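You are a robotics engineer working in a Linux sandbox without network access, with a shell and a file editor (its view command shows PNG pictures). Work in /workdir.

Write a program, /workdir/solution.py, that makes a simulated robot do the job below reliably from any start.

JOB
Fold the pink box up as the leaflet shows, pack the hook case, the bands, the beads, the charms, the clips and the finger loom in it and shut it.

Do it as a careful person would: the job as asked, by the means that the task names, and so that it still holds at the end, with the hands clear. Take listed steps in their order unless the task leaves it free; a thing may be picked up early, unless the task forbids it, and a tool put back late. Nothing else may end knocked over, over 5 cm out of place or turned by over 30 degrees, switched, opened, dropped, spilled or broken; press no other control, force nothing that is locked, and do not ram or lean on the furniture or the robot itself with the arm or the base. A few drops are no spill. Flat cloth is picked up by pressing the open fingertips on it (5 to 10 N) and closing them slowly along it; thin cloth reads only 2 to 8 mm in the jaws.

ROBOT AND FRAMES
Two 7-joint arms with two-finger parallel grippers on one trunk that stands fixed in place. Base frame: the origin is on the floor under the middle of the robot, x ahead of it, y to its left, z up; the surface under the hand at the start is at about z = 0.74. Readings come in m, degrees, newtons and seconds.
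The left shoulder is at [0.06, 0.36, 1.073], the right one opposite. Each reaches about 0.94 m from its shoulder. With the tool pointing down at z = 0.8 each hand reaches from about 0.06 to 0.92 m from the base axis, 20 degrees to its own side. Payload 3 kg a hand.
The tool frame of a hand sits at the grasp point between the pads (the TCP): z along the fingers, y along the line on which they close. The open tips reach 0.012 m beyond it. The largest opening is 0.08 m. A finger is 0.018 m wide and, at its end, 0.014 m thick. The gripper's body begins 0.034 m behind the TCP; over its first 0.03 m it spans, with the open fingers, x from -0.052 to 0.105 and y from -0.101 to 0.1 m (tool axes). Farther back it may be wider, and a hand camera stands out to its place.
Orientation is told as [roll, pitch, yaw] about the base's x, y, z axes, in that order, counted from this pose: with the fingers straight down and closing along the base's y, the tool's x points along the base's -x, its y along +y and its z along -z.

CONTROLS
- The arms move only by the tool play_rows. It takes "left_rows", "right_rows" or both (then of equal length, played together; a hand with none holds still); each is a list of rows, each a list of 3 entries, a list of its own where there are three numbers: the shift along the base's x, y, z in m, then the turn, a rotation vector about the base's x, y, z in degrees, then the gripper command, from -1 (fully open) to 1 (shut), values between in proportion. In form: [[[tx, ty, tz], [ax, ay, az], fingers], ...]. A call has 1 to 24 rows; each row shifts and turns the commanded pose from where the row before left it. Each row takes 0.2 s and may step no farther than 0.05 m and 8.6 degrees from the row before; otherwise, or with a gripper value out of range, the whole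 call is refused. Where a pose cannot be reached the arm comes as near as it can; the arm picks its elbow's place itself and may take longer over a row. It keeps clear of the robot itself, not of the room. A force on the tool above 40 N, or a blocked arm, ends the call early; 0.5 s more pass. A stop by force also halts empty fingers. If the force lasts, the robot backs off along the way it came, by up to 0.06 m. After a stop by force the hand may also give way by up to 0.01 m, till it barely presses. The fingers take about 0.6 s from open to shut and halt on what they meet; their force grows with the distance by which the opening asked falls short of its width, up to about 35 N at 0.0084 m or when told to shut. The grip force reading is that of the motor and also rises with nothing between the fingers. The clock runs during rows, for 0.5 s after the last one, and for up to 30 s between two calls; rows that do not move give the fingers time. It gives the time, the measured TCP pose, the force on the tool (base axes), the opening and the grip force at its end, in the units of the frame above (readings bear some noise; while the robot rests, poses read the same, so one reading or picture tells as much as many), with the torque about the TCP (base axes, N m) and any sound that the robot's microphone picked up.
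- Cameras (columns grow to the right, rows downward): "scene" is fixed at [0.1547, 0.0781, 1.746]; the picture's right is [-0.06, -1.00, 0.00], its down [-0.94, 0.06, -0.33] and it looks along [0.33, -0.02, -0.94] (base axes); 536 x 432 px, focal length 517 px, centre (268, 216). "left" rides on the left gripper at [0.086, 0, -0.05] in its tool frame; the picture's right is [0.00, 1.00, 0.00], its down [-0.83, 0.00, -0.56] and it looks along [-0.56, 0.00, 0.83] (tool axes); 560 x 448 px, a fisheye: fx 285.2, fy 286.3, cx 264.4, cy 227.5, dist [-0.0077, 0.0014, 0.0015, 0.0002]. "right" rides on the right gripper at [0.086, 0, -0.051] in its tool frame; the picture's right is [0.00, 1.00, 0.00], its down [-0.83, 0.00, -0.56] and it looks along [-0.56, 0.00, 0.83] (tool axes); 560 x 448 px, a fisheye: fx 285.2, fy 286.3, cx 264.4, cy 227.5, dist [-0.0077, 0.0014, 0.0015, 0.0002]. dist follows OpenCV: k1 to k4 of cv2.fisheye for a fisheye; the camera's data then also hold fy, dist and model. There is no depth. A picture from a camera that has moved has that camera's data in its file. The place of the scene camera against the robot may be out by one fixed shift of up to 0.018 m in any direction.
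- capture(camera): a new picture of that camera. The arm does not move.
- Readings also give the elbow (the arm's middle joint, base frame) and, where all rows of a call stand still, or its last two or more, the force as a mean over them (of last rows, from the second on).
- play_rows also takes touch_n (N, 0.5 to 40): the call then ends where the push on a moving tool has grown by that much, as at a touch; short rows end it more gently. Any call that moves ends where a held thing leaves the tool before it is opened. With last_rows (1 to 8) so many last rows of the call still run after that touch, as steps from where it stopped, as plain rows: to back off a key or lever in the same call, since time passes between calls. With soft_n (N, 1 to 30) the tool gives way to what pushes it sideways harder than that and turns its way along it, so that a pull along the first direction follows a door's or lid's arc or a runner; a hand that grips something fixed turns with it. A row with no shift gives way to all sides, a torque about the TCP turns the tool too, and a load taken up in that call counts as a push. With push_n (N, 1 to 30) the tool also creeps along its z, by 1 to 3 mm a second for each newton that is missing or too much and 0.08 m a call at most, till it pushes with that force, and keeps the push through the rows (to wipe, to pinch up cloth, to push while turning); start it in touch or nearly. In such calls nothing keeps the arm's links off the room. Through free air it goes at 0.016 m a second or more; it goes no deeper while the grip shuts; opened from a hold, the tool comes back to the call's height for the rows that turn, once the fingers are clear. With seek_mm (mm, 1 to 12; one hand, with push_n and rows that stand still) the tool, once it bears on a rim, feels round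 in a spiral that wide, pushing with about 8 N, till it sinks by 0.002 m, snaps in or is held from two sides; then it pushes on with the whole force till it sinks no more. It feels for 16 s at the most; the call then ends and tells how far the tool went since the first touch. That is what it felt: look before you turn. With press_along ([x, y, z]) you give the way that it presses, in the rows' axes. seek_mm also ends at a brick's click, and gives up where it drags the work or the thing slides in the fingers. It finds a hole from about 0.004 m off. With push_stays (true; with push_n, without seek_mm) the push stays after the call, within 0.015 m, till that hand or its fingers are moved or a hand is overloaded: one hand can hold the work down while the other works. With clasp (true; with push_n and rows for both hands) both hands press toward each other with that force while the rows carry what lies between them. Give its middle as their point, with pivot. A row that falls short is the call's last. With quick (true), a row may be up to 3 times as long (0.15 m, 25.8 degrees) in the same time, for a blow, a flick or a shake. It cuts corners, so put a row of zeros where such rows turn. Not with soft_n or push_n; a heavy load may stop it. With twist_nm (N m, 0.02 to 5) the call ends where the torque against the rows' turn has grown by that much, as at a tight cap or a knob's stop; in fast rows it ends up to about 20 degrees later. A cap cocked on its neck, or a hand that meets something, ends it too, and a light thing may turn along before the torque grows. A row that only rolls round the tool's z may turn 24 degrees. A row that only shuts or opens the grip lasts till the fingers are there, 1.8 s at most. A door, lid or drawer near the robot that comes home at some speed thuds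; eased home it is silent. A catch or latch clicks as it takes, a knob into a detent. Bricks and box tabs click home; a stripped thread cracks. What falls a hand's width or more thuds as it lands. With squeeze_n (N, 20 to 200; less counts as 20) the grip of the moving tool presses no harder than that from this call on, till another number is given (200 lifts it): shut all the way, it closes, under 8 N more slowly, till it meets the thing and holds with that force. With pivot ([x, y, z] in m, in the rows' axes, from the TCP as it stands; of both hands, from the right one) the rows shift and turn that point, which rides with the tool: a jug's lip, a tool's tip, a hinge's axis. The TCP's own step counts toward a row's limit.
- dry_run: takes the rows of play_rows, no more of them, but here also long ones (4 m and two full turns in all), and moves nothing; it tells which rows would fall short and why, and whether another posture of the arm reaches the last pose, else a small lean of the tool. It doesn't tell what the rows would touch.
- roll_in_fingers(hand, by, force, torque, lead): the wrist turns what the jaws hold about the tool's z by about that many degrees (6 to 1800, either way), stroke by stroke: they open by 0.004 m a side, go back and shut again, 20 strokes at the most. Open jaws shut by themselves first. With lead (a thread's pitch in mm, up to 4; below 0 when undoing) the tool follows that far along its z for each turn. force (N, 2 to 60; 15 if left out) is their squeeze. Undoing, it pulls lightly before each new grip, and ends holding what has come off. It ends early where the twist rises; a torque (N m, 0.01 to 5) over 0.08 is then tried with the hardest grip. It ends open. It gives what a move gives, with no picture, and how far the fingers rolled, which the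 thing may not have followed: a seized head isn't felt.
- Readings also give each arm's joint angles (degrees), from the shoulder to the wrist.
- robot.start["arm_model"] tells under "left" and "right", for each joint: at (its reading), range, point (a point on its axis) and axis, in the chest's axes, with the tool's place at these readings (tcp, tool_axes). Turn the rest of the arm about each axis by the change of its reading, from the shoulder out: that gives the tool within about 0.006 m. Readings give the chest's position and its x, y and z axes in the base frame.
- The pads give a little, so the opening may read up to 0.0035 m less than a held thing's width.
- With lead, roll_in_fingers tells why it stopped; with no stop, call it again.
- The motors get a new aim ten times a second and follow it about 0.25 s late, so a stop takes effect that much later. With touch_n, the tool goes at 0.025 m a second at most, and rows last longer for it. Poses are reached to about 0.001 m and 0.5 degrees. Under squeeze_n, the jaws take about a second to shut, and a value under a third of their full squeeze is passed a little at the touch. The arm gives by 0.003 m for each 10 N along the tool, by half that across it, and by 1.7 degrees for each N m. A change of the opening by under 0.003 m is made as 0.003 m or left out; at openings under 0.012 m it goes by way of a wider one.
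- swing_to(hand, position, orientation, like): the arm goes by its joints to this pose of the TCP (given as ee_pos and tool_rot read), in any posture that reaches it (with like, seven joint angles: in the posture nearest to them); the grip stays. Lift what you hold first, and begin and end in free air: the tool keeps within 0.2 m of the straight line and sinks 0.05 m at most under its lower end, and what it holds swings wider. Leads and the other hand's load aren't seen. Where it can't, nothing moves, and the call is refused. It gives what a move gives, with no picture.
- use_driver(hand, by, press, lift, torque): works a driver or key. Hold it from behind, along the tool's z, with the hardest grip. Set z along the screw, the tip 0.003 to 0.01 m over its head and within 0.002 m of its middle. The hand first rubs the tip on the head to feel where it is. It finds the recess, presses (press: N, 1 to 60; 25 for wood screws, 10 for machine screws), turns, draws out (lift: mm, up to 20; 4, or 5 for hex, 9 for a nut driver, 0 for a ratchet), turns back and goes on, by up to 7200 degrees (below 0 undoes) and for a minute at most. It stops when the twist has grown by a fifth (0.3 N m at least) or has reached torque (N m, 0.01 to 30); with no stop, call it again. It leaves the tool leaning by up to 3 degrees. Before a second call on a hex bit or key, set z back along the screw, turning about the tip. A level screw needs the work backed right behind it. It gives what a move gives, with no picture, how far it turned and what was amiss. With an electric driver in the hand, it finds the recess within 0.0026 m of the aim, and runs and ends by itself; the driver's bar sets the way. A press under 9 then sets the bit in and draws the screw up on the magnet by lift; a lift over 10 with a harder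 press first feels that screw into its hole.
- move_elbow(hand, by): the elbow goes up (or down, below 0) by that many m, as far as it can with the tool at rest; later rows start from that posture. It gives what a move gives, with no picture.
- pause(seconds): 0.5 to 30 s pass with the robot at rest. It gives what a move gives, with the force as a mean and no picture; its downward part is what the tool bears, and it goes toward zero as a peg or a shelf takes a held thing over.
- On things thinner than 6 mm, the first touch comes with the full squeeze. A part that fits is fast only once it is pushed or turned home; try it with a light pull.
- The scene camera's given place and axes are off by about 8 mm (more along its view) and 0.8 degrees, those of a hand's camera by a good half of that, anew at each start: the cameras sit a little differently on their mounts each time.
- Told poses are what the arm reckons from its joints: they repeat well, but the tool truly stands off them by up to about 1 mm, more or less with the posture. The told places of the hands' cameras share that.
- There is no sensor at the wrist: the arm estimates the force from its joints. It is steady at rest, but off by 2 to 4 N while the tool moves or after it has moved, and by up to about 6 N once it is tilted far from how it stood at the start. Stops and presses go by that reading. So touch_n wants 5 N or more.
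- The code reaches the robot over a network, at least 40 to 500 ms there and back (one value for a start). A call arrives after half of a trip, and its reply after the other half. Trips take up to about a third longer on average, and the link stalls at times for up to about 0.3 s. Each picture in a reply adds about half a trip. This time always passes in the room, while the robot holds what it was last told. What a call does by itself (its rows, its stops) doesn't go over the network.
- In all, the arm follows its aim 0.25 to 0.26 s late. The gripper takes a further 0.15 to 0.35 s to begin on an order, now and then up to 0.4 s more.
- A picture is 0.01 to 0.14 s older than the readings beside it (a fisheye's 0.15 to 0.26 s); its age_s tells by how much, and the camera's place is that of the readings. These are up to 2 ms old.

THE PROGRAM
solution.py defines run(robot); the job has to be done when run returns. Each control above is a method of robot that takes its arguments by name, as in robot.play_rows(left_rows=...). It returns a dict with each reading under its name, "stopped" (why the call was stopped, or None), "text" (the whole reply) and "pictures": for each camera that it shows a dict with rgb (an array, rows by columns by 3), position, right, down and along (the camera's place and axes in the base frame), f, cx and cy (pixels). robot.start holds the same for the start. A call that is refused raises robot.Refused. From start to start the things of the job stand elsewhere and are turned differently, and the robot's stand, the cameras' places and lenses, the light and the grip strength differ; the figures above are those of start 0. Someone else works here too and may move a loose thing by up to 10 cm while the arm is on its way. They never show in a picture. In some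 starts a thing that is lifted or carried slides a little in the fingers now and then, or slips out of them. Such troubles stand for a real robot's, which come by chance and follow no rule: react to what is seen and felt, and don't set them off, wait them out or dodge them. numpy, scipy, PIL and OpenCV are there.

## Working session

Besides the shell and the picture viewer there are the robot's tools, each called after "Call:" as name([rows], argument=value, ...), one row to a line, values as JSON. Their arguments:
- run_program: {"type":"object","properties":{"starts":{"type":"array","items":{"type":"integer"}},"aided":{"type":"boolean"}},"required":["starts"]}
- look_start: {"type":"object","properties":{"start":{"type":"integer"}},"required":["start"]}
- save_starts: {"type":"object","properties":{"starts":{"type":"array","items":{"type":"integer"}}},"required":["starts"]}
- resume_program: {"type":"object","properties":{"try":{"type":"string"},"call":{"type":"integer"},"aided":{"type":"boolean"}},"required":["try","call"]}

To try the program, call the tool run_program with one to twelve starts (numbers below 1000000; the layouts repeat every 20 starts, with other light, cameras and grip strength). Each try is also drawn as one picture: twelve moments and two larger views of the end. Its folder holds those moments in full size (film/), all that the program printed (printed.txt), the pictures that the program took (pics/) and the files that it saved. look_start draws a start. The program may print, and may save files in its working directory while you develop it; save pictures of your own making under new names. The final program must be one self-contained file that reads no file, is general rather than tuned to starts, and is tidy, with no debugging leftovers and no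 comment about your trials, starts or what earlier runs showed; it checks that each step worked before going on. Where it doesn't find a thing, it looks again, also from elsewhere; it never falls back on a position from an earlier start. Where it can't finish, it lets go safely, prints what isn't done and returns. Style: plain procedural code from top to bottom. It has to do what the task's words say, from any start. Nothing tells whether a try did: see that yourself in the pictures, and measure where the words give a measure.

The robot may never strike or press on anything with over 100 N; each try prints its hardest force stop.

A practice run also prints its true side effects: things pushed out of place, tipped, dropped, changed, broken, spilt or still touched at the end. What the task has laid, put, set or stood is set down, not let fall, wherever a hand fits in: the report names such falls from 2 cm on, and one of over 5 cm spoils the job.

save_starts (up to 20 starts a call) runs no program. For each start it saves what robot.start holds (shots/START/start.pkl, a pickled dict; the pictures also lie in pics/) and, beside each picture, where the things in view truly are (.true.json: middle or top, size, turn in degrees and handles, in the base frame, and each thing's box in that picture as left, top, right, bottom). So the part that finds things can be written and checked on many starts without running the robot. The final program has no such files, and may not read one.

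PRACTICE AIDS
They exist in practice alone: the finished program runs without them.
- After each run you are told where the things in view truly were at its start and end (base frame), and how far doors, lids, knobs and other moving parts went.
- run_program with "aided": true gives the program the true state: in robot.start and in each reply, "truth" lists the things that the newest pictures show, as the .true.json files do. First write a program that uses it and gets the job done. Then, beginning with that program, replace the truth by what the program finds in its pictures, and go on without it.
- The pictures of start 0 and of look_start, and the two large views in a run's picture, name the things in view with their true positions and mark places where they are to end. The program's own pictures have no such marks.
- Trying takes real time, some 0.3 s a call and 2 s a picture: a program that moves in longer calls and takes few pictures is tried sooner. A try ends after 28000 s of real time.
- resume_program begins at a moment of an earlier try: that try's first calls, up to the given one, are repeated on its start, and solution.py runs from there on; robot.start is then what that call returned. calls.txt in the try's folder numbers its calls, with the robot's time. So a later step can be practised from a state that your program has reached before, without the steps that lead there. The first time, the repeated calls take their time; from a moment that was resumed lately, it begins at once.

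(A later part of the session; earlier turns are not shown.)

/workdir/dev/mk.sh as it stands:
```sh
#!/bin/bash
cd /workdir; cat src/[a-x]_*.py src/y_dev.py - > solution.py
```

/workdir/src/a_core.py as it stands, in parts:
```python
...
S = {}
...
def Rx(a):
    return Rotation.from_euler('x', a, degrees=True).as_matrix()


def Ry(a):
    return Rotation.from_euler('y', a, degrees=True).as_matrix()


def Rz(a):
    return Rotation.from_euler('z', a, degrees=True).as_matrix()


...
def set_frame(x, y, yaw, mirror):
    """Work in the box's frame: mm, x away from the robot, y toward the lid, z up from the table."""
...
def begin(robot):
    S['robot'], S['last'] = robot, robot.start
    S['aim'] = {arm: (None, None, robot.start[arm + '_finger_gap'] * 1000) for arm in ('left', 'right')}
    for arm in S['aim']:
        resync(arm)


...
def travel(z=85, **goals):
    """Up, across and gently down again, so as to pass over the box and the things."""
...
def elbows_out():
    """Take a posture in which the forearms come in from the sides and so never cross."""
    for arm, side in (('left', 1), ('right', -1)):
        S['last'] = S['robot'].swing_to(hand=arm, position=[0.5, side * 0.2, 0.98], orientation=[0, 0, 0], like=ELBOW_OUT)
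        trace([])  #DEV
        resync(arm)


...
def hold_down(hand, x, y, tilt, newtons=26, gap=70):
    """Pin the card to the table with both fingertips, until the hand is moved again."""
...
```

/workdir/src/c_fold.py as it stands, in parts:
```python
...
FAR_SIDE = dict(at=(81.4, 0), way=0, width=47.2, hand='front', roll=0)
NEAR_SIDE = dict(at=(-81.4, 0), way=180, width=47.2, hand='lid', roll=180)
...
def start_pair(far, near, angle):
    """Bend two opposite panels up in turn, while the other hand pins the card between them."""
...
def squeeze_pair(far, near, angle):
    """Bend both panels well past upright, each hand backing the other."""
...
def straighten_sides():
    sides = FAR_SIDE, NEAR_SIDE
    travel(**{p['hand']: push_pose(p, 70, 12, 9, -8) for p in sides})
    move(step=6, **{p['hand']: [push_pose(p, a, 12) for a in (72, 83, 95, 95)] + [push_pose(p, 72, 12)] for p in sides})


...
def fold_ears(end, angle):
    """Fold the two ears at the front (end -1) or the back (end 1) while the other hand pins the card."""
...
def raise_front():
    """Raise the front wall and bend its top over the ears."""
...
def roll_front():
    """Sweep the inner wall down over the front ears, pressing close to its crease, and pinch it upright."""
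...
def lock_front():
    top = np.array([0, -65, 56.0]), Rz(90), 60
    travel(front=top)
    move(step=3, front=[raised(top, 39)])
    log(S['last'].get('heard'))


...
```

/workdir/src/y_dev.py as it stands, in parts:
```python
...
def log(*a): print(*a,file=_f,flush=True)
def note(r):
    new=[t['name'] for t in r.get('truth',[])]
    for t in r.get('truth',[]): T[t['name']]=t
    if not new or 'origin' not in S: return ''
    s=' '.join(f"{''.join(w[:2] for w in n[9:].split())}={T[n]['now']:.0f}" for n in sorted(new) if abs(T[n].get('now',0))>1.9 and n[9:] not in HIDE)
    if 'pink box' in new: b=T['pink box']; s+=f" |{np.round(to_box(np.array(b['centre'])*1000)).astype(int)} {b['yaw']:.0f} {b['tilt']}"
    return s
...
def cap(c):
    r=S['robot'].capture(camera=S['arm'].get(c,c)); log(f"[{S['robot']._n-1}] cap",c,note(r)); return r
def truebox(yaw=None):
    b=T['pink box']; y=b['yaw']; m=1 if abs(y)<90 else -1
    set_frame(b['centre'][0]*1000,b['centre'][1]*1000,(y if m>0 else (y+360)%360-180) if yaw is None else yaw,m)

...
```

View /workdir/view/sheet_scene0.png

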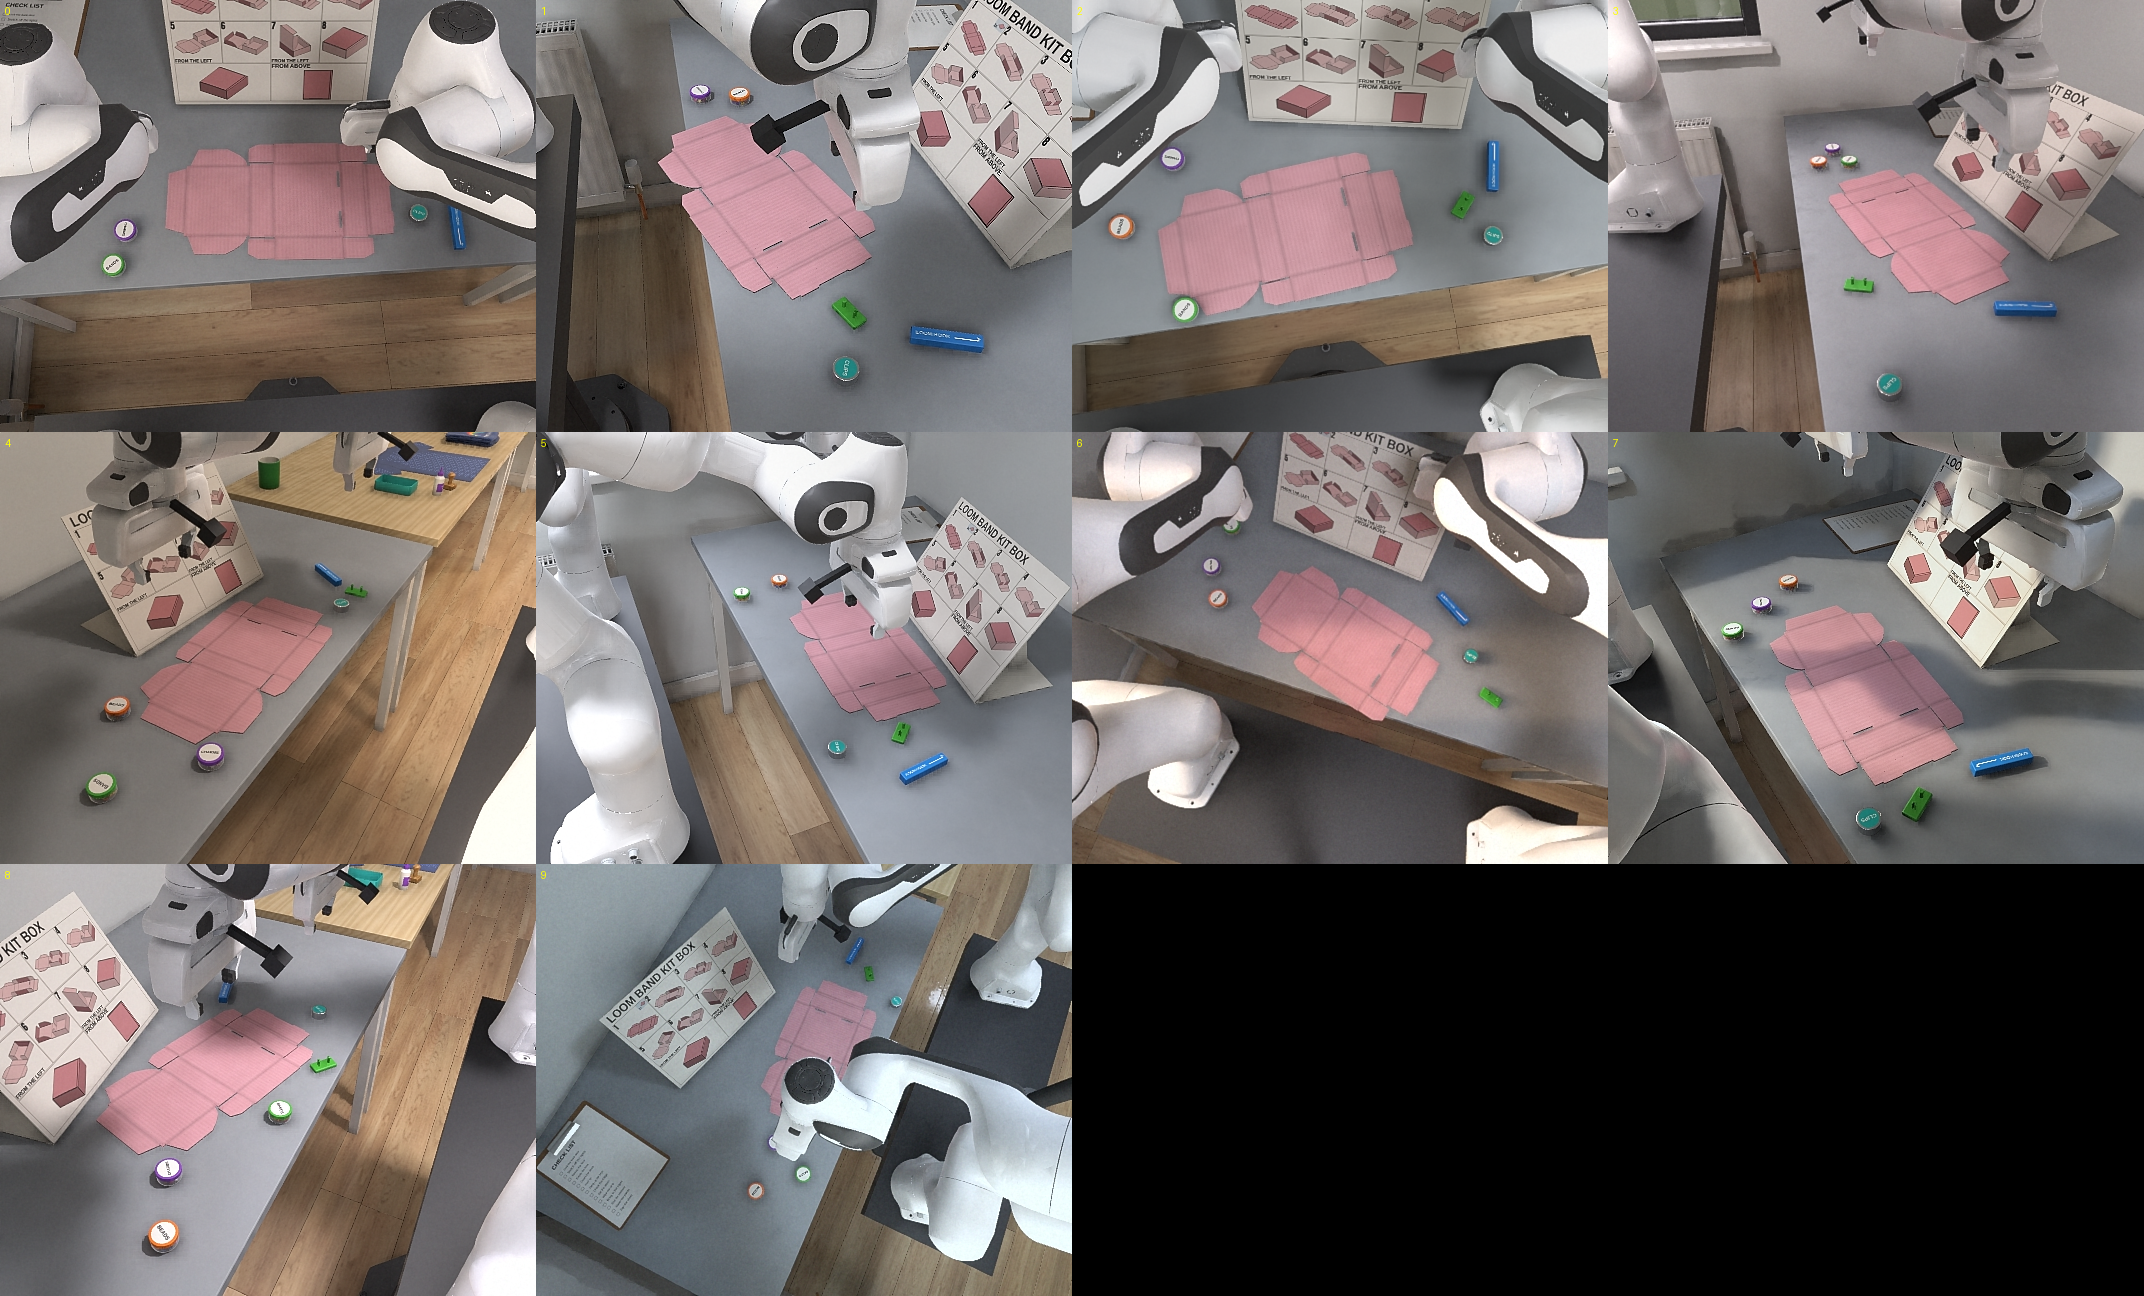

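View /workdir/view/sheet_scene1.png

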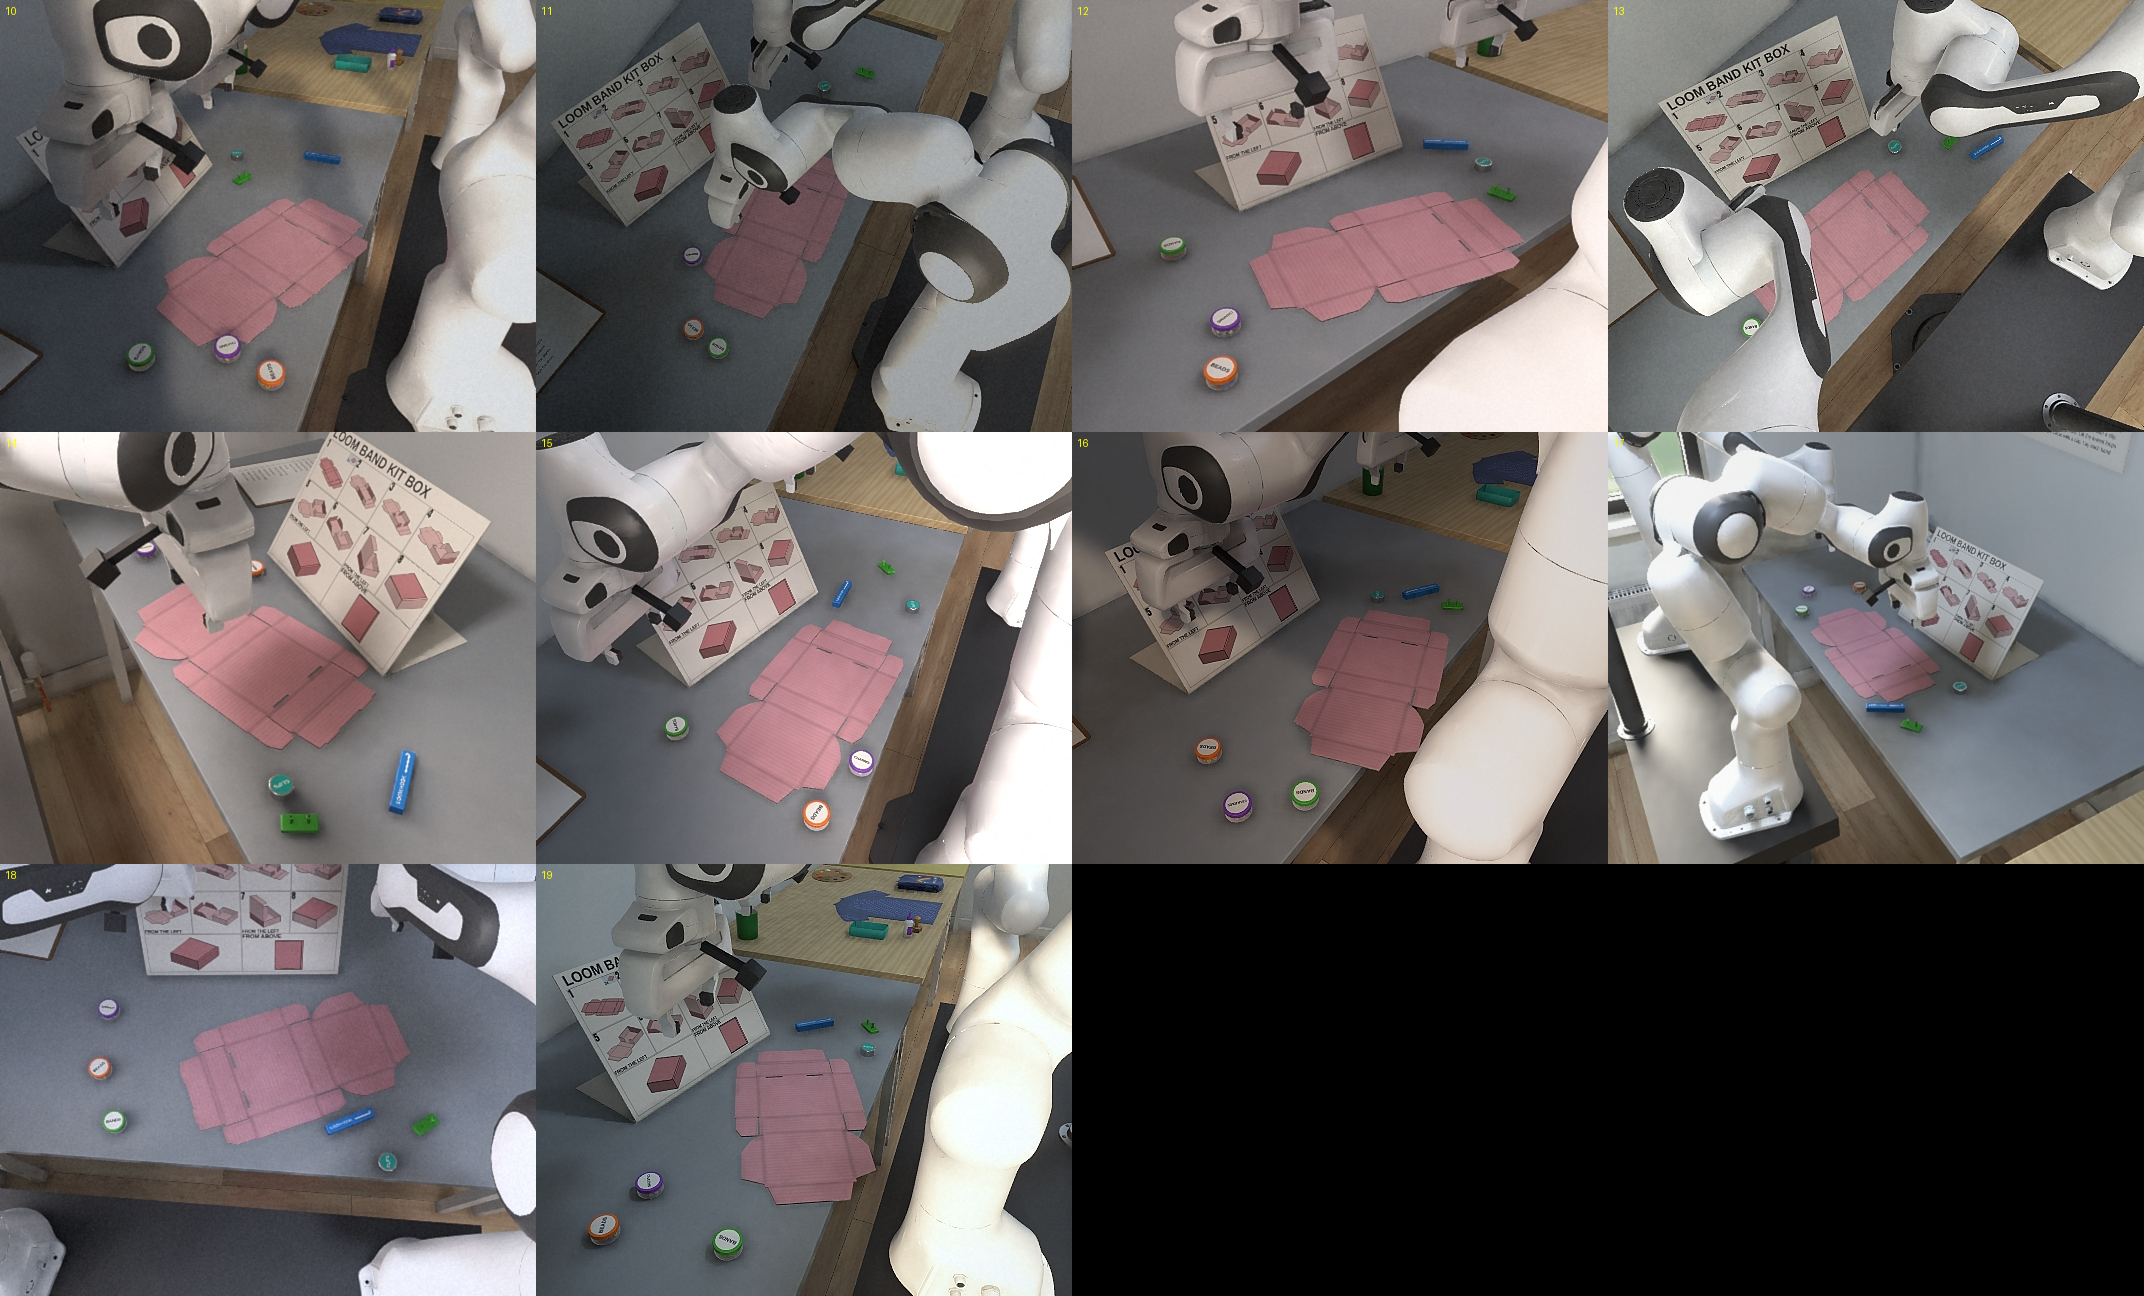

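```bash
cd /workdir; cp src/f_shut.py /tmp/f_shut_062.py; cp /tmp/a.py /tmp/close_062.py; dev/mk.sh <<'E'
def views(tag):
    travel(front=(np.array([0,-150,190.]),Rz(90),80),lid=(np.array([0,200,190.]),Rz(-90),80))
    cap('front'); cap('lid'); cap('scene'); truebox(); log('LOOK',tag,S['robot']._n-3,S['origin'],S['yaw'])
def run(robot):
    begin(robot); note(robot.start); set_frame(420,0,0,1)
    elbows_out()
    for y,z,yaw,pitch in ((170,230,0,0),(200,250,90,0),(500,290,90,0),(170,150,45,15)):
        travel(lid=(np.array([0,y,z]),Rz(-yaw)@Ry(pitch),80),front=(np.array([0,-y,z]),Rz(yaw)@Ry(pitch),80))
        cap('lid'); cap('front')
    b=T['pink box']
    if abs(b['centre'][0]-.547)>.003 or abs(b['centre'][1]+.035)>.003: return
    truebox(); views('flat')
    start_pair(FAR_SIDE,NEAR_SIDE,105); views('sides')
    squeeze_pair(FAR_SIDE,NEAR_SIDE,153); views('squeezed')
    fold_ears(1,162); views('back ears')
    fold_ears(-1,146); views('front ears')
    straighten_sides(); views('straight')
    raise_front(); views('front')
    hold_down('lid',0,165,Rx(-8)@Rz(-90),14); roll_front(); lock_front(); views('locked')
E
```

```text
(no output)
```

Call:
run_program(starts=[0,3,6,7,11,17], aided=true)

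```text
start 0: the program ran to its end; ended at 290 s after 147 calls; force stops 0; side effects: none; picture: runs/063_start0/film.png
truly, at the start (base frame, m): pink box middle [0.547, -0.035, 0.741], turned -3.0 degrees; hook case middle [0.468, -0.328, 0.748], turned 177.0 degrees; pink box inside top [0.547, -0.034, 0.743], turned -3.0 degrees; bands middle [0.43, 0.358, 0.75], turned -51.0 degrees; beads middle [0.73, 0.337, 0.75], turned 147.0 degrees; charms middle [0.5, 0.336, 0.75], turned 171.0 degrees; clips middle [0.497, -0.255, 0.748], turned -115.0 degrees; finger loom middle [0.58, -0.271, 0.751], turned -18.0 degrees; pink box wall top middle [0.54, -0.157, 0.741], turned to -0.0 degrees (shut 90.0, open 0.0); pink box inner wall middle [0.538, -0.184, 0.741], turned to 0.0 degrees (shut 90.0, open 0.0); pink box front wall middle [0.541, -0.13, 0.741], turned to -0.0 degrees (shut 90.0, open 0.0); pink box lid flap middle [0.563, 0.235, 0.741], turned to 0.0 degrees (shut 90.0, open 0.0); pink box left front ear middle [0.436, -0.126, 0.741], turned to -0.0 degrees (shut 90.0, open 0.0); pink box right front ear middle [0.646, -0.139, 0.741], turned to -0.0 degrees (shut 90.0, open 0.0); pink box lid middle [0.558, 0.15, 0.741], turned to 0.0 degrees (shut 90.0, open 0.0); pink box left side middle [0.442, -0.029, 0.741], turned to -0.0 degrees (shut 90.0, open 0.0)
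truly, at the end (base frame, m): pink box middle [0.551, -0.037, 0.742], turned -4.0 degrees; hook case middle [0.468, -0.328, 0.748], turned 177.0 degrees; pink box inside top [0.551, -0.035, 0.743], turned -4.0 degrees; bands middle [0.43, 0.358, 0.75], turned -51.0 degrees; beads middle [0.73, 0.337, 0.75], turned 147.0 degrees; charms middle [0.5, 0.336, 0.75], turned 171.0 degrees; clips middle [0.497, -0.255, 0.748], turned -115.0 degrees; finger loom middle [0.58, -0.271, 0.751], turned -18.0 degrees; pink box wall top middle [0.546, -0.105, 0.789], turned to 88.3 degrees (shut 90.0, open 0.0); pink box front wall middle [0.546, -0.109, 0.765], turned to 89.4 degrees (shut 90.0, open 0.0); pink box inner wall middle [0.546, -0.102, 0.766], turned to 90.8 degrees (shut 90.0, open 0.0); pink box lid middle [0.563, 0.148, 0.742], turned to 0.1 degrees (shut 90.0, open 0.0); pink box lid flap middle [0.568, 0.233, 0.742], turned to 0.1 degrees (shut 90.0, open 0.0); pink box right lid wing middle [0.657, 0.145, 0.742], turned to 0.2 degrees (shut 90.0, open 0.0); pink box left lid wing middle [0.468, 0.157, 0.742], turned to 0.2 degrees (shut 90.0, open 0.0); pink box back wall middle [0.557, 0.058, 0.742], turned to -0.2 degrees (shut 90.0, open 0.0)
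truly, parts that move: pink box wall top turns from 90 (shut) to 0 (open) degrees: -0 at the start, -0.2 to 98.3 on the way, 88.3 at the end; pink box inner wall turns from 90 (shut) to 0 (open) degrees: 0 at the start, 0 to 106.4 on the way, 90.8 at the end; pink box front wall turns from 90 (shut) to 0 (open) degrees: -0 at the start, -0 to 90.7 on the way, 89.4 at the end; pink box lid flap turns from 90 (shut) to 0 (open) degrees: 0 at the start, 0 to 0.1 on the way, 0.1 at the end; pink box left front ear turns from 90 (shut) to 0 (open) degrees: -0 at the start, -21.5 to 144.8 on the way, 89.6 at the end; pink box right front ear turns from 90 (shut) to 0 (open) degrees: -0 at the start, -16.9 to 146.8 on the way, 89.6 at the end; pink box lid turns from 90 (shut) to 0 (open) degrees: 0 at the start, 0 to 0.3 on the way, 0.1 at the end; pink box left side turns from 90 (shut) to 0 (open) degrees: -0 at the start, -0 to 145.7 on the way, 86.3 at the end

start 3: the program ran to its end; ended at 23 s after 14 calls; force stops 0; side effects: none; picture: runs/063_start3/film.png
truly, at the start (base frame, m): pink box middle [0.563, 0.233, 0.741], turned -165.0 degrees; hook case middle [0.688, -0.105, 0.748], turned -14.0 degrees; pink box inside top [0.564, 0.232, 0.743], turned -165.0 degrees; bands middle [0.489, 0.464, 0.75], turned 57.0 degrees; beads middle [0.41, 0.478, 0.75], turned 60.0 degrees; charms middle [0.456, 0.547, 0.75], turned -90.0 degrees; clips middle [0.432, -0.197, 0.748], turned -146.0 degrees; finger loom middle [0.428, 0.015, 0.751], turned 159.0 degrees; pink box lid flap middle [0.634, -0.028, 0.741], turned to 0.0 degrees (shut 90.0, open 0.0); pink box lid middle [0.612, 0.054, 0.741], turned to 0.0 degrees (shut 90.0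, open 0.0); pink box right lid wing middle [0.521, 0.027, 0.741], turned to 0.0 degrees (shut 90.0, open 0.0); pink box left lid wing middle [0.704, 0.076, 0.741], turned to 0.0 degrees (shut 90.0, open 0.0); pink box inner wall middle [0.525, 0.377, 0.741], turned to 0.0 degrees (shut 90.0, open 0.0); pink box wall top middle [0.532, 0.351, 0.741], turned to -0.0 degrees (shut 90.0, open 0.0); pink box back wall middle [0.588, 0.141, 0.741], turned to -0.0 degrees (shut 90.0, open 0.0); pink box front wall middle [0.539, 0.325, 0.741], turned to -0.0 degrees (shut 90.0, open 0.0)
truly, at the end (base frame, m): pink box middle [0.563, 0.233, 0.741], turned -165.0 degrees; hook case middle [0.688, -0.105, 0.748], turned -14.0 degrees; pink box inside top [0.564, 0.232, 0.743], turned -165.0 degrees; bands middle [0.489, 0.464, 0.75], turned 57.0 degrees; beads middle [0.41, 0.478, 0.75], turned 60.0 degrees; charms middle [0.456, 0.547, 0.75], turned -90.0 degrees; clips middle [0.432, -0.197, 0.748], turned -146.0 degrees; finger loom middle [0.428, 0.015, 0.751], turned 159.0 degrees; pink box right side middle [0.462, 0.206, 0.741], turned to -0.0 degrees (shut 90.0, open 0.0); pink box right back ear middle [0.487, 0.114, 0.741], turned to 0.0 degrees (shut 90.0, open 0.0); pink box right front ear middle [0.437, 0.3, 0.741], turned to -0.0 degrees (shut 90.0, open 0.0); pink box back wall middle [0.588, 0.141, 0.741], turned to -0.0 degrees (shut 90.0, open 0.0); pink box right lid wing middle [0.521, 0.027, 0.741], turned to 0.0 degrees (shut 90.0, open 0.0); pink box front wall middle [0.539, 0.325, 0.741], turned to -0.0 degrees (shut 90.0, open 0.0); pink box wall top middle [0.532, 0.351, 0.741], turned to -0.0 degrees (shut 90.0, open 0.0); pink box lid middle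 [0.612, 0.054, 0.741], turned to 0.0 degrees (shut 90.0, open 0.0)
truly, parts that move: pink box lid flap turns from 90 (shut) to 0 (open) degrees: 0 at the start, 0 to 0 on the way, 0 at the end; pink box lid turns from 90 (shut) to 0 (open) degrees: 0 at the start, 0 to 0 on the way, 0 at the end; pink box right lid wing turns from 90 (shut) to 0 (open) degrees: 0 at the start, 0 to 0 on the way, 0 at the end; pink box left lid wing turns from 90 (shut) to 0 (open) degrees: 0 at the start, 0 to 0 on the way, 0 at the end; pink box inner wall turns from 90 (shut) to 0 (open) degrees: 0 at the start, 0 to 0 on the way, 0 at the end; pink box wall top turns from 90 (shut) to 0 (open) degrees: -0 at the start, -0 to -0 on the way, -0 at the end; pink box back wall turns from 90 (shut) to 0 (open) degrees: -0 at the start, -0 to -0 on the way, -0 at the end; pink box front wall turns from 90 (shut) to 0 (open) degrees: -0 at the start, -0 to -0 on the way, -0 at the end

start 6: the program ran to its end; ended at 19 s after 14 calls; force stops 0; side effects: none; picture: runs/063_start6/film.png
truly, at the start (base frame, m): pink box middle [0.369, 0.067, 0.741], turned -16.0 degrees; hook case middle [0.54, -0.113, 0.748], turned -123.0 degrees; pink box inside top [0.369, 0.069, 0.743], turned -16.0 degrees; bands middle [0.581, 0.491, 0.75], turned 32.0 degrees; beads middle [0.382, 0.446, 0.75], turned -19.0 degrees; charms middle [0.458, 0.495, 0.75], turned 23.0 degrees; clips middle [0.434, -0.182, 0.748], turned 75.0 degrees; finger loom middle [0.352, -0.252, 0.751], turned -109.0 degrees; pink box lid flap middle [0.443, 0.328, 0.741], turned to 0.0 degrees (shut 90.0, open 0.0); pink box lid middle [0.419, 0.246, 0.741], turned to 0.0 degrees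 (shut 90.0, open 0.0); pink box left lid wing middle [0.329, 0.274, 0.741], turned to 0.0 degrees (shut 90.0, open 0.0); pink box right side middle [0.47, 0.039, 0.741], turned to -0.0 degrees (shut 90.0, open 0.0); pink box right front ear middle [0.443, -0.055, 0.741], turned to -0.0 degrees (shut 90.0, open 0.0); leaflet middle [0.706, 0.177, 0.873], turned -96.0 degrees; pink box right lid wing middle [0.511, 0.223, 0.741], turned to 0.0 degrees (shut 90.0, open 0.0); pink box right back ear middle [0.496, 0.13, 0.741], turned to 0.0 degrees (shut 90.0, open 0.0)
truly, at the end (base frame, m): pink box middle [0.369, 0.067, 0.741], turned -16.0 degrees; hook case middle [0.54, -0.113, 0.748], turned -123.0 degrees; pink box inside top [0.369, 0.069, 0.743], turned -16.0 degrees; bands middle [0.581, 0.491, 0.75], turned 32.0 degrees; beads middle [0.382, 0.446, 0.75], turned -19.0 degrees; charms middle [0.458, 0.495, 0.75], turned 23.0 degrees; clips middle [0.434, -0.182, 0.748], turned 75.0 degrees; finger loom middle [0.352, -0.252, 0.751], turned -109.0 degrees; pink box back wall middle [0.395, 0.159, 0.741], turned to -0.0 degrees (shut 90.0, open 0.0); pink box lid middle [0.419, 0.246, 0.741], turned to 0.0 degrees (shut 90.0, open 0.0); pink box right back ear middle [0.496, 0.13, 0.741], turned to 0.0 degrees (shut 90.0, open 0.0); pink box right lid wing middle [0.511, 0.223, 0.741], turned to 0.0 degrees (shut 90.0, open 0.0); pink box right front ear middle [0.443, -0.055, 0.741], turned to -0.0 degrees (shut 90.0, open 0.0); pink box left back ear middle [0.294, 0.187, 0.741], turned to 0.0 degrees (shut 90.0, open 0.0); pink box inner wall middle [0.328, -0.076, 0.741], turned to 0.0 degrees (shut 90.0, open 0.0); pink box right side middle [0.47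, 0.039, 0.741], turned to -0.0 degrees (shut 90.0, open 0.0)
truly, parts that move: pink box lid flap turns from 90 (shut) to 0 (open) degrees: 0 at the start, 0 to 0 on the way, 0 at the end; pink box lid turns from 90 (shut) to 0 (open) degrees: 0 at the start, 0 to 0 on the way, 0 at the end; pink box left lid wing turns from 90 (shut) to 0 (open) degrees: 0 at the start, 0 to 0 on the way, 0 at the end; pink box right side turns from 90 (shut) to 0 (open) degrees: -0 at the start, -0 to -0 on the way, -0 at the end; pink box right front ear turns from 90 (shut) to 0 (open) degrees: -0 at the start, -0 to -0 on the way, -0 at the end; pink box right lid wing turns from 90 (shut) to 0 (open) degrees: 0 at the start, 0 to 0 on the way, 0 at the end; pink box right back ear turns from 90 (shut) to 0 (open) degrees: 0 at the start, 0 to 0 on the way, 0 at the end; pink box back wall turns from 90 (shut) to 0 (open) degrees: -0 at the start, -0 to -0 on the way, -0 at the end

start 7: the program ran to its end; ended at 20 s after 14 calls; force stops 0; side effects: none; picture: runs/063_start7/film.png
truly, at the start (base frame, m): pink box middle [0.417, -0.03, 0.741], turned -7.0 degrees; hook case middle [0.51, -0.269, 0.748], turned 162.0 degrees; pink box inside top [0.418, -0.028, 0.743], turned -7.0 degrees; bands middle [0.278, 0.28, 0.75], turned 161.0 degrees; beads middle [0.457, 0.384, 0.75], turned -170.0 degrees; charms middle [0.366, 0.335, 0.75], turned -110.0 degrees; clips middle [0.28, -0.238, 0.748], turned 170.0 degrees; finger loom middle [0.356, -0.253, 0.751], turned 25.0 degrees; pink box lid flap middle [0.448, 0.239, 0.741], turned to 0.0 degrees (shut 90.0, open 0.0); pink box right lid wing middle [0.533, 0.146, 0.741], turned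 to 0.0 degrees (shut 90.0, open 0.0); pink box right front ear middle [0.511, -0.139, 0.741], turned to -0.0 degrees (shut 90.0, open 0.0); pink box inner wall middle [0.4, -0.177, 0.741], turned to 0.0 degrees (shut 90.0, open 0.0); pink box wall top middle [0.403, -0.151, 0.741], turned to -0.0 degrees (shut 90.0, open 0.0); leaflet middle [0.765, 0.106, 0.873], turned -99.0 degrees; pink box front wall middle [0.407, -0.124, 0.741], turned to -0.0 degrees (shut 90.0, open 0.0); pink box lid middle [0.439, 0.154, 0.741], turned to -0.0 degrees (shut 90.0, open 0.0)
truly, at the end (base frame, m): pink box middle [0.417, -0.03, 0.741], turned -7.0 degrees; hook case middle [0.51, -0.269, 0.748], turned 162.0 degrees; pink box inside top [0.418, -0.028, 0.743], turned -7.0 degrees; bands middle [0.278, 0.28, 0.75], turned 161.0 degrees; beads middle [0.457, 0.384, 0.75], turned -170.0 degrees; charms middle [0.366, 0.335, 0.75], turned -110.0 degrees; clips middle [0.28, -0.238, 0.748], turned 170.0 degrees; finger loom middle [0.356, -0.253, 0.751], turned 25.0 degrees; pink box lid middle [0.439, 0.154, 0.741], turned to -0.0 degrees (shut 90.0, open 0.0); pink box inner wall middle [0.4, -0.177, 0.741], turned to 0.0 degrees (shut 90.0, open 0.0); pink box wall top middle [0.403, -0.151, 0.741], turned to -0.0 degrees (shut 90.0, open 0.0); pink box front wall middle [0.407, -0.124, 0.741], turned to -0.0 degrees (shut 90.0, open 0.0); pink box lid flap middle [0.448, 0.239, 0.741], turned to 0.0 degrees (shut 90.0, open 0.0); pink box left lid wing middle [0.345, 0.168, 0.741], turned to 0.0 degrees (shut 90.0, open 0.0); pink box right front ear middle [0.511, -0.139, 0.741], turned to -0.0 degrees (shut 90.0, open 0.0); pink box back wall middle [0.428, 0.065,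 0.741], turned to -0.0 degrees (shut 90.0, open 0.0)
truly, parts that move: pink box lid flap turns from 90 (shut) to 0 (open) degrees: 0 at the start, 0 to 0 on the way, 0 at the end; pink box right lid wing turns from 90 (shut) to 0 (open) degrees: 0 at the start, 0 to 0 on the way, 0 at the end; pink box right front ear turns from 90 (shut) to 0 (open) degrees: -0 at the start, -0 to -0 on the way, -0 at the end; pink box inner wall turns from 90 (shut) to 0 (open) degrees: 0 at the start, 0 to 0 on the way, 0 at the end; pink box wall top turns from 90 (shut) to 0 (open) degrees: -0 at the start, -0 to -0 on the way, -0 at the end; pink box front wall turns from 90 (shut) to 0 (open) degrees: -0 at the start, -0 to -0 on the way, -0 at the end; pink box lid turns from 90 (shut) to 0 (open) degrees: -0 at the start, -0 to -0 on the way, -0 at the end; pink box right back ear turns from 90 (shut) to 0 (open) degrees: 0 at the start, 0 to 0 on the way, 0 at the end

start 11: the program ran to its end; ended at 19 s after 14 calls; force stops 0; side effects: none; picture: runs/063_start11/film.png
truly, at the start (base frame, m): pink box middle [0.469, 0.062, 0.741], turned 3.0 degrees; hook case middle [0.543, -0.232, 0.748], turned 6.0 degrees; pink box inside top [0.469, 0.064, 0.743], turned 3.0 degrees; bands middle [0.449, 0.45, 0.75], turned -4.0 degrees; beads middle [0.518, 0.435, 0.75], turned -13.0 degrees; charms middle [0.607, 0.283, 0.75], turned -148.0 degrees; clips middle [0.537, -0.327, 0.748], turned -137.0 degrees; finger loom middle [0.454, -0.431, 0.751], turned 179.0 degrees; pink box right front ear middle [0.579, -0.03, 0.741], turned to -0.0 degrees (shut 90.0, open 0.0); pink box inner wall middle [0.477, -0.086, 0.741], turned to 0.0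 degrees (shut 90.0, open 0.0); pink box lid middle [0.46, 0.247, 0.741], turned to -0.0 degrees (shut 90.0, open 0.0); pink box back wall middle [0.464, 0.157, 0.741], turned to -0.0 degrees (shut 90.0, open 0.0); pink box wall top middle [0.476, -0.06, 0.741], turned to -0.0 degrees (shut 90.0, open 0.0); pink box right lid wing middle [0.554, 0.255, 0.741], turned to 0.0 degrees (shut 90.0, open 0.0); pink box front wall middle [0.474, -0.033, 0.741], turned to -0.0 degrees (shut 90.0, open 0.0); pink box right back ear middle [0.569, 0.162, 0.741], turned to 0.0 degrees (shut 90.0, open 0.0)
truly, at the end (base frame, m): pink box middle [0.469, 0.062, 0.741], turned 3.0 degrees; hook case middle [0.543, -0.232, 0.748], turned 6.0 degrees; pink box inside top [0.469, 0.064, 0.743], turned 3.0 degrees; bands middle [0.449, 0.45, 0.75], turned -4.0 degrees; beads middle [0.518, 0.435, 0.75], turned -13.0 degrees; charms middle [0.607, 0.283, 0.75], turned -148.0 degrees; clips middle [0.537, -0.327, 0.748], turned -137.0 degrees; finger loom middle [0.454, -0.431, 0.751], turned 179.0 degrees; pink box back wall middle [0.464, 0.157, 0.741], turned to -0.0 degrees (shut 90.0, open 0.0); pink box left back ear middle [0.36, 0.151, 0.741], turned to 0.0 degrees (shut 90.0, open 0.0); pink box lid middle [0.46, 0.247, 0.741], turned to -0.0 degrees (shut 90.0, open 0.0); pink box left lid wing middle [0.365, 0.245, 0.741], turned to 0.0 degrees (shut 90.0, open 0.0); pink box inner wall middle [0.477, -0.086, 0.741], turned to 0.0 degrees (shut 90.0, open 0.0); pink box wall top middle [0.476, -0.06, 0.741], turned to -0.0 degrees (shut 90.0, open 0.0); pink box left side middle [0.364, 0.057, 0.741], turned to -0.0 degrees (shut 90.0, open 0.0); pink box left front ear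 middle [0.37, -0.041, 0.741], turned to -0.0 degrees (shut 90.0, open 0.0)
truly, parts that move: pink box right front ear turns from 90 (shut) to 0 (open) degrees: -0 at the start, -0 to -0 on the way, -0 at the end; pink box inner wall turns from 90 (shut) to 0 (open) degrees: 0 at the start, 0 to 0 on the way, 0 at the end; pink box lid turns from 90 (shut) to 0 (open) degrees: -0 at the start, -0 to -0 on the way, -0 at the end; pink box back wall turns from 90 (shut) to 0 (open) degrees: -0 at the start, -0 to -0 on the way, -0 at the end; pink box wall top turns from 90 (shut) to 0 (open) degrees: -0 at the start, -0 to -0 on the way, -0 at the end; pink box right lid wing turns from 90 (shut) to 0 (open) degrees: 0 at the start, 0 to 0 on the way, 0 at the end; pink box front wall turns from 90 (shut) to 0 (open) degrees: -0 at the start, -0 to -0 on the way, -0 at the end; pink box right back ear turns from 90 (shut) to 0 (open) degrees: 0 at the start, 0 to 0 on the way, 0 at the end

start 17: the program ran to its end; ended at 19 s after 14 calls; force stops 0; side effects: none; picture: runs/063_start17/film.png
truly, at the start (base frame, m): pink box middle [0.506, -0.051, 0.741], turned 1.0 degrees; hook case middle [0.416, -0.245, 0.748], turned -31.0 degrees; pink box inside top [0.506, -0.049, 0.743], turned 1.0 degrees; bands middle [0.405, 0.287, 0.75], turned -38.0 degrees; beads middle [0.635, 0.332, 0.75], turned 157.0 degrees; charms middle [0.473, 0.391, 0.75], turned -139.0 degrees; clips middle [0.627, -0.274, 0.748], turned 3.0 degrees; finger loom middle [0.441, -0.333, 0.751], turned -52.0 degrees; pink box lid flap middle [0.5, 0.219, 0.741], turned to 0.0 degrees (shut 90.0, open 0.0); pink box lid middle [0.502, 0.134, 0.741],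 turned to -0.0 degrees (shut 90.0, open 0.0); pink box left lid wing middle [0.407, 0.135, 0.741], turned to 0.0 degrees (shut 90.0, open 0.0); pink box inner wall middle [0.509, -0.2, 0.741], turned to 0.0 degrees (shut 90.0, open 0.0); pink box right lid wing middle [0.597, 0.139, 0.741], turned to 0.0 degrees (shut 90.0, open 0.0); pink box wall top middle [0.509, -0.173, 0.741], turned to -0.0 degrees (shut 90.0, open 0.0); pink box front wall middle [0.508, -0.146, 0.741], turned to -0.0 degrees (shut 90.0, open 0.0); pink box left front ear middle [0.403, -0.151, 0.741], turned to -0.0 degrees (shut 90.0, open 0.0)
truly, at the end (base frame, m): pink box middle [0.506, -0.051, 0.741], turned 1.0 degrees; hook case middle [0.416, -0.245, 0.748], turned -31.0 degrees; pink box inside top [0.506, -0.049, 0.743], turned 1.0 degrees; bands middle [0.405, 0.287, 0.75], turned -38.0 degrees; beads middle [0.635, 0.332, 0.75], turned 157.0 degrees; charms middle [0.473, 0.391, 0.75], turned -139.0 degrees; clips middle [0.627, -0.274, 0.748], turned 3.0 degrees; finger loom middle [0.441, -0.333, 0.751], turned -52.0 degrees; pink box left front ear middle [0.403, -0.151, 0.741], turned to -0.0 degrees (shut 90.0, open 0.0); pink box left lid wing middle [0.407, 0.135, 0.741], turned to 0.0 degrees (shut 90.0, open 0.0); pink box lid middle [0.502, 0.134, 0.741], turned to -0.0 degrees (shut 90.0, open 0.0); pink box wall top middle [0.509, -0.173, 0.741], turned to -0.0 degrees (shut 90.0, open 0.0); pink box front wall middle [0.508, -0.146, 0.741], turned to -0.0 degrees (shut 90.0, open 0.0); pink box lid flap middle [0.5, 0.219, 0.741], turned to 0.0 degrees (shut 90.0, open 0.0); pink box inner wall middle [0.509, -0.2, 0.741], turned to 0.0 degrees (shut 90.0,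 open 0.0); pink box left side middle [0.401, -0.054, 0.741], turned to -0.0 degrees (shut 90.0, open 0.0)
truly, parts that move: pink box lid flap turns from 90 (shut) to 0 (open) degrees: 0 at the start, 0 to 0 on the way, 0 at the end; pink box lid turns from 90 (shut) to 0 (open) degrees: -0 at the start, -0 to -0 on the way, -0 at the end; pink box left lid wing turns from 90 (shut) to 0 (open) degrees: 0 at the start, 0 to 0 on the way, 0 at the end; pink box inner wall turns from 90 (shut) to 0 (open) degrees: 0 at the start, 0 to 0 on the way, 0 at the end; pink box right lid wing turns from 90 (shut) to 0 (open) degrees: 0 at the start, 0 to 0 on the way, 0 at the end; pink box wall top turns from 90 (shut) to 0 (open) degrees: -0 at the start, -0 to -0 on the way, -0 at the end; pink box front wall turns from 90 (shut) to 0 (open) degrees: -0 at the start, -0 to -0 on the way, -0 at the end; pink box left front ear turns from 90 (shut) to 0 (open) degrees: -0 at the start, -0 to -0 on the way, -0 at the end
```

```bash
cd /workdir; ls runs/063_start0/pics | tr '\n' ' ' | cut -c1-900; cat runs/063_start0/pics/005_left.json; grep -h -E "reach|stopped|short" runs/063_*/log.txt | cut -c1-250; python3 - <<'E'
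from PIL import Image; import glob
im=Image.new('RGB',(560*4,448*3))
for r,(s,c) in enumerate(((7,'left'),(11,'right'),(17,'left'))):
    fs=[f for f in sorted(glob.glob(f'runs/063_start{s}/pics/*_{c}.png')) if '000_' not in f]
    for i,f in enumerate(fs[:4]): im.paste(Image.open(f),(i*560,r*448))
im.save('view/m.png')
E
```

```text
000_left.json 000_left.png 000_right.json 000_right.png 000_scene.json 000_scene.png 005_left.json 005_left.png 006_right.json 006_right.png 009_left.json 009_left.png 010_right.json 010_right.png 012_left.json 012_left.png 013_right.json 013_right.png 016_left.json 016_left.png 017_right.json 017_right.png 019_right.json 019_right.png 020_left.json 020_left.png 021_scene.json 021_scene.png 067_right.json 067_right.png 068_left.json 068_left.png 069_scene.json 069_scene.png 079_right.json 079_right.png 080_left.json 080_left.png 081_scene.json 081_scene.png 101_right.json 101_right.png 102_left.json 102_left.png 103_scene.json 103_scene.png 122_right.json 122_right.png 123_left.json 123_left.png 124_scene.json 124_scene.png 130_right.json 130_right.png 131_left.json 131_left.png 132_scene.json 132_scene.png 151_right.json 151_right.png 152_left.json 152_left.png 153_scene.json 153_scene.
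{"position": [0.3349, 0.17, 1.0327], "right": [0.0038, 1.0, -0.0018], "down": [0.8294, -0.0021, 0.5587], "along": [0.5587, -0.0036, -0.8294], "f": 285.2, "cx": 264.4, "cy": 227.5, "fy": 286.3, "dist": [-0.0077, 0.0014, 0.0015, 0.0002], "model": "fisheye", "age_s": 0.181}
```

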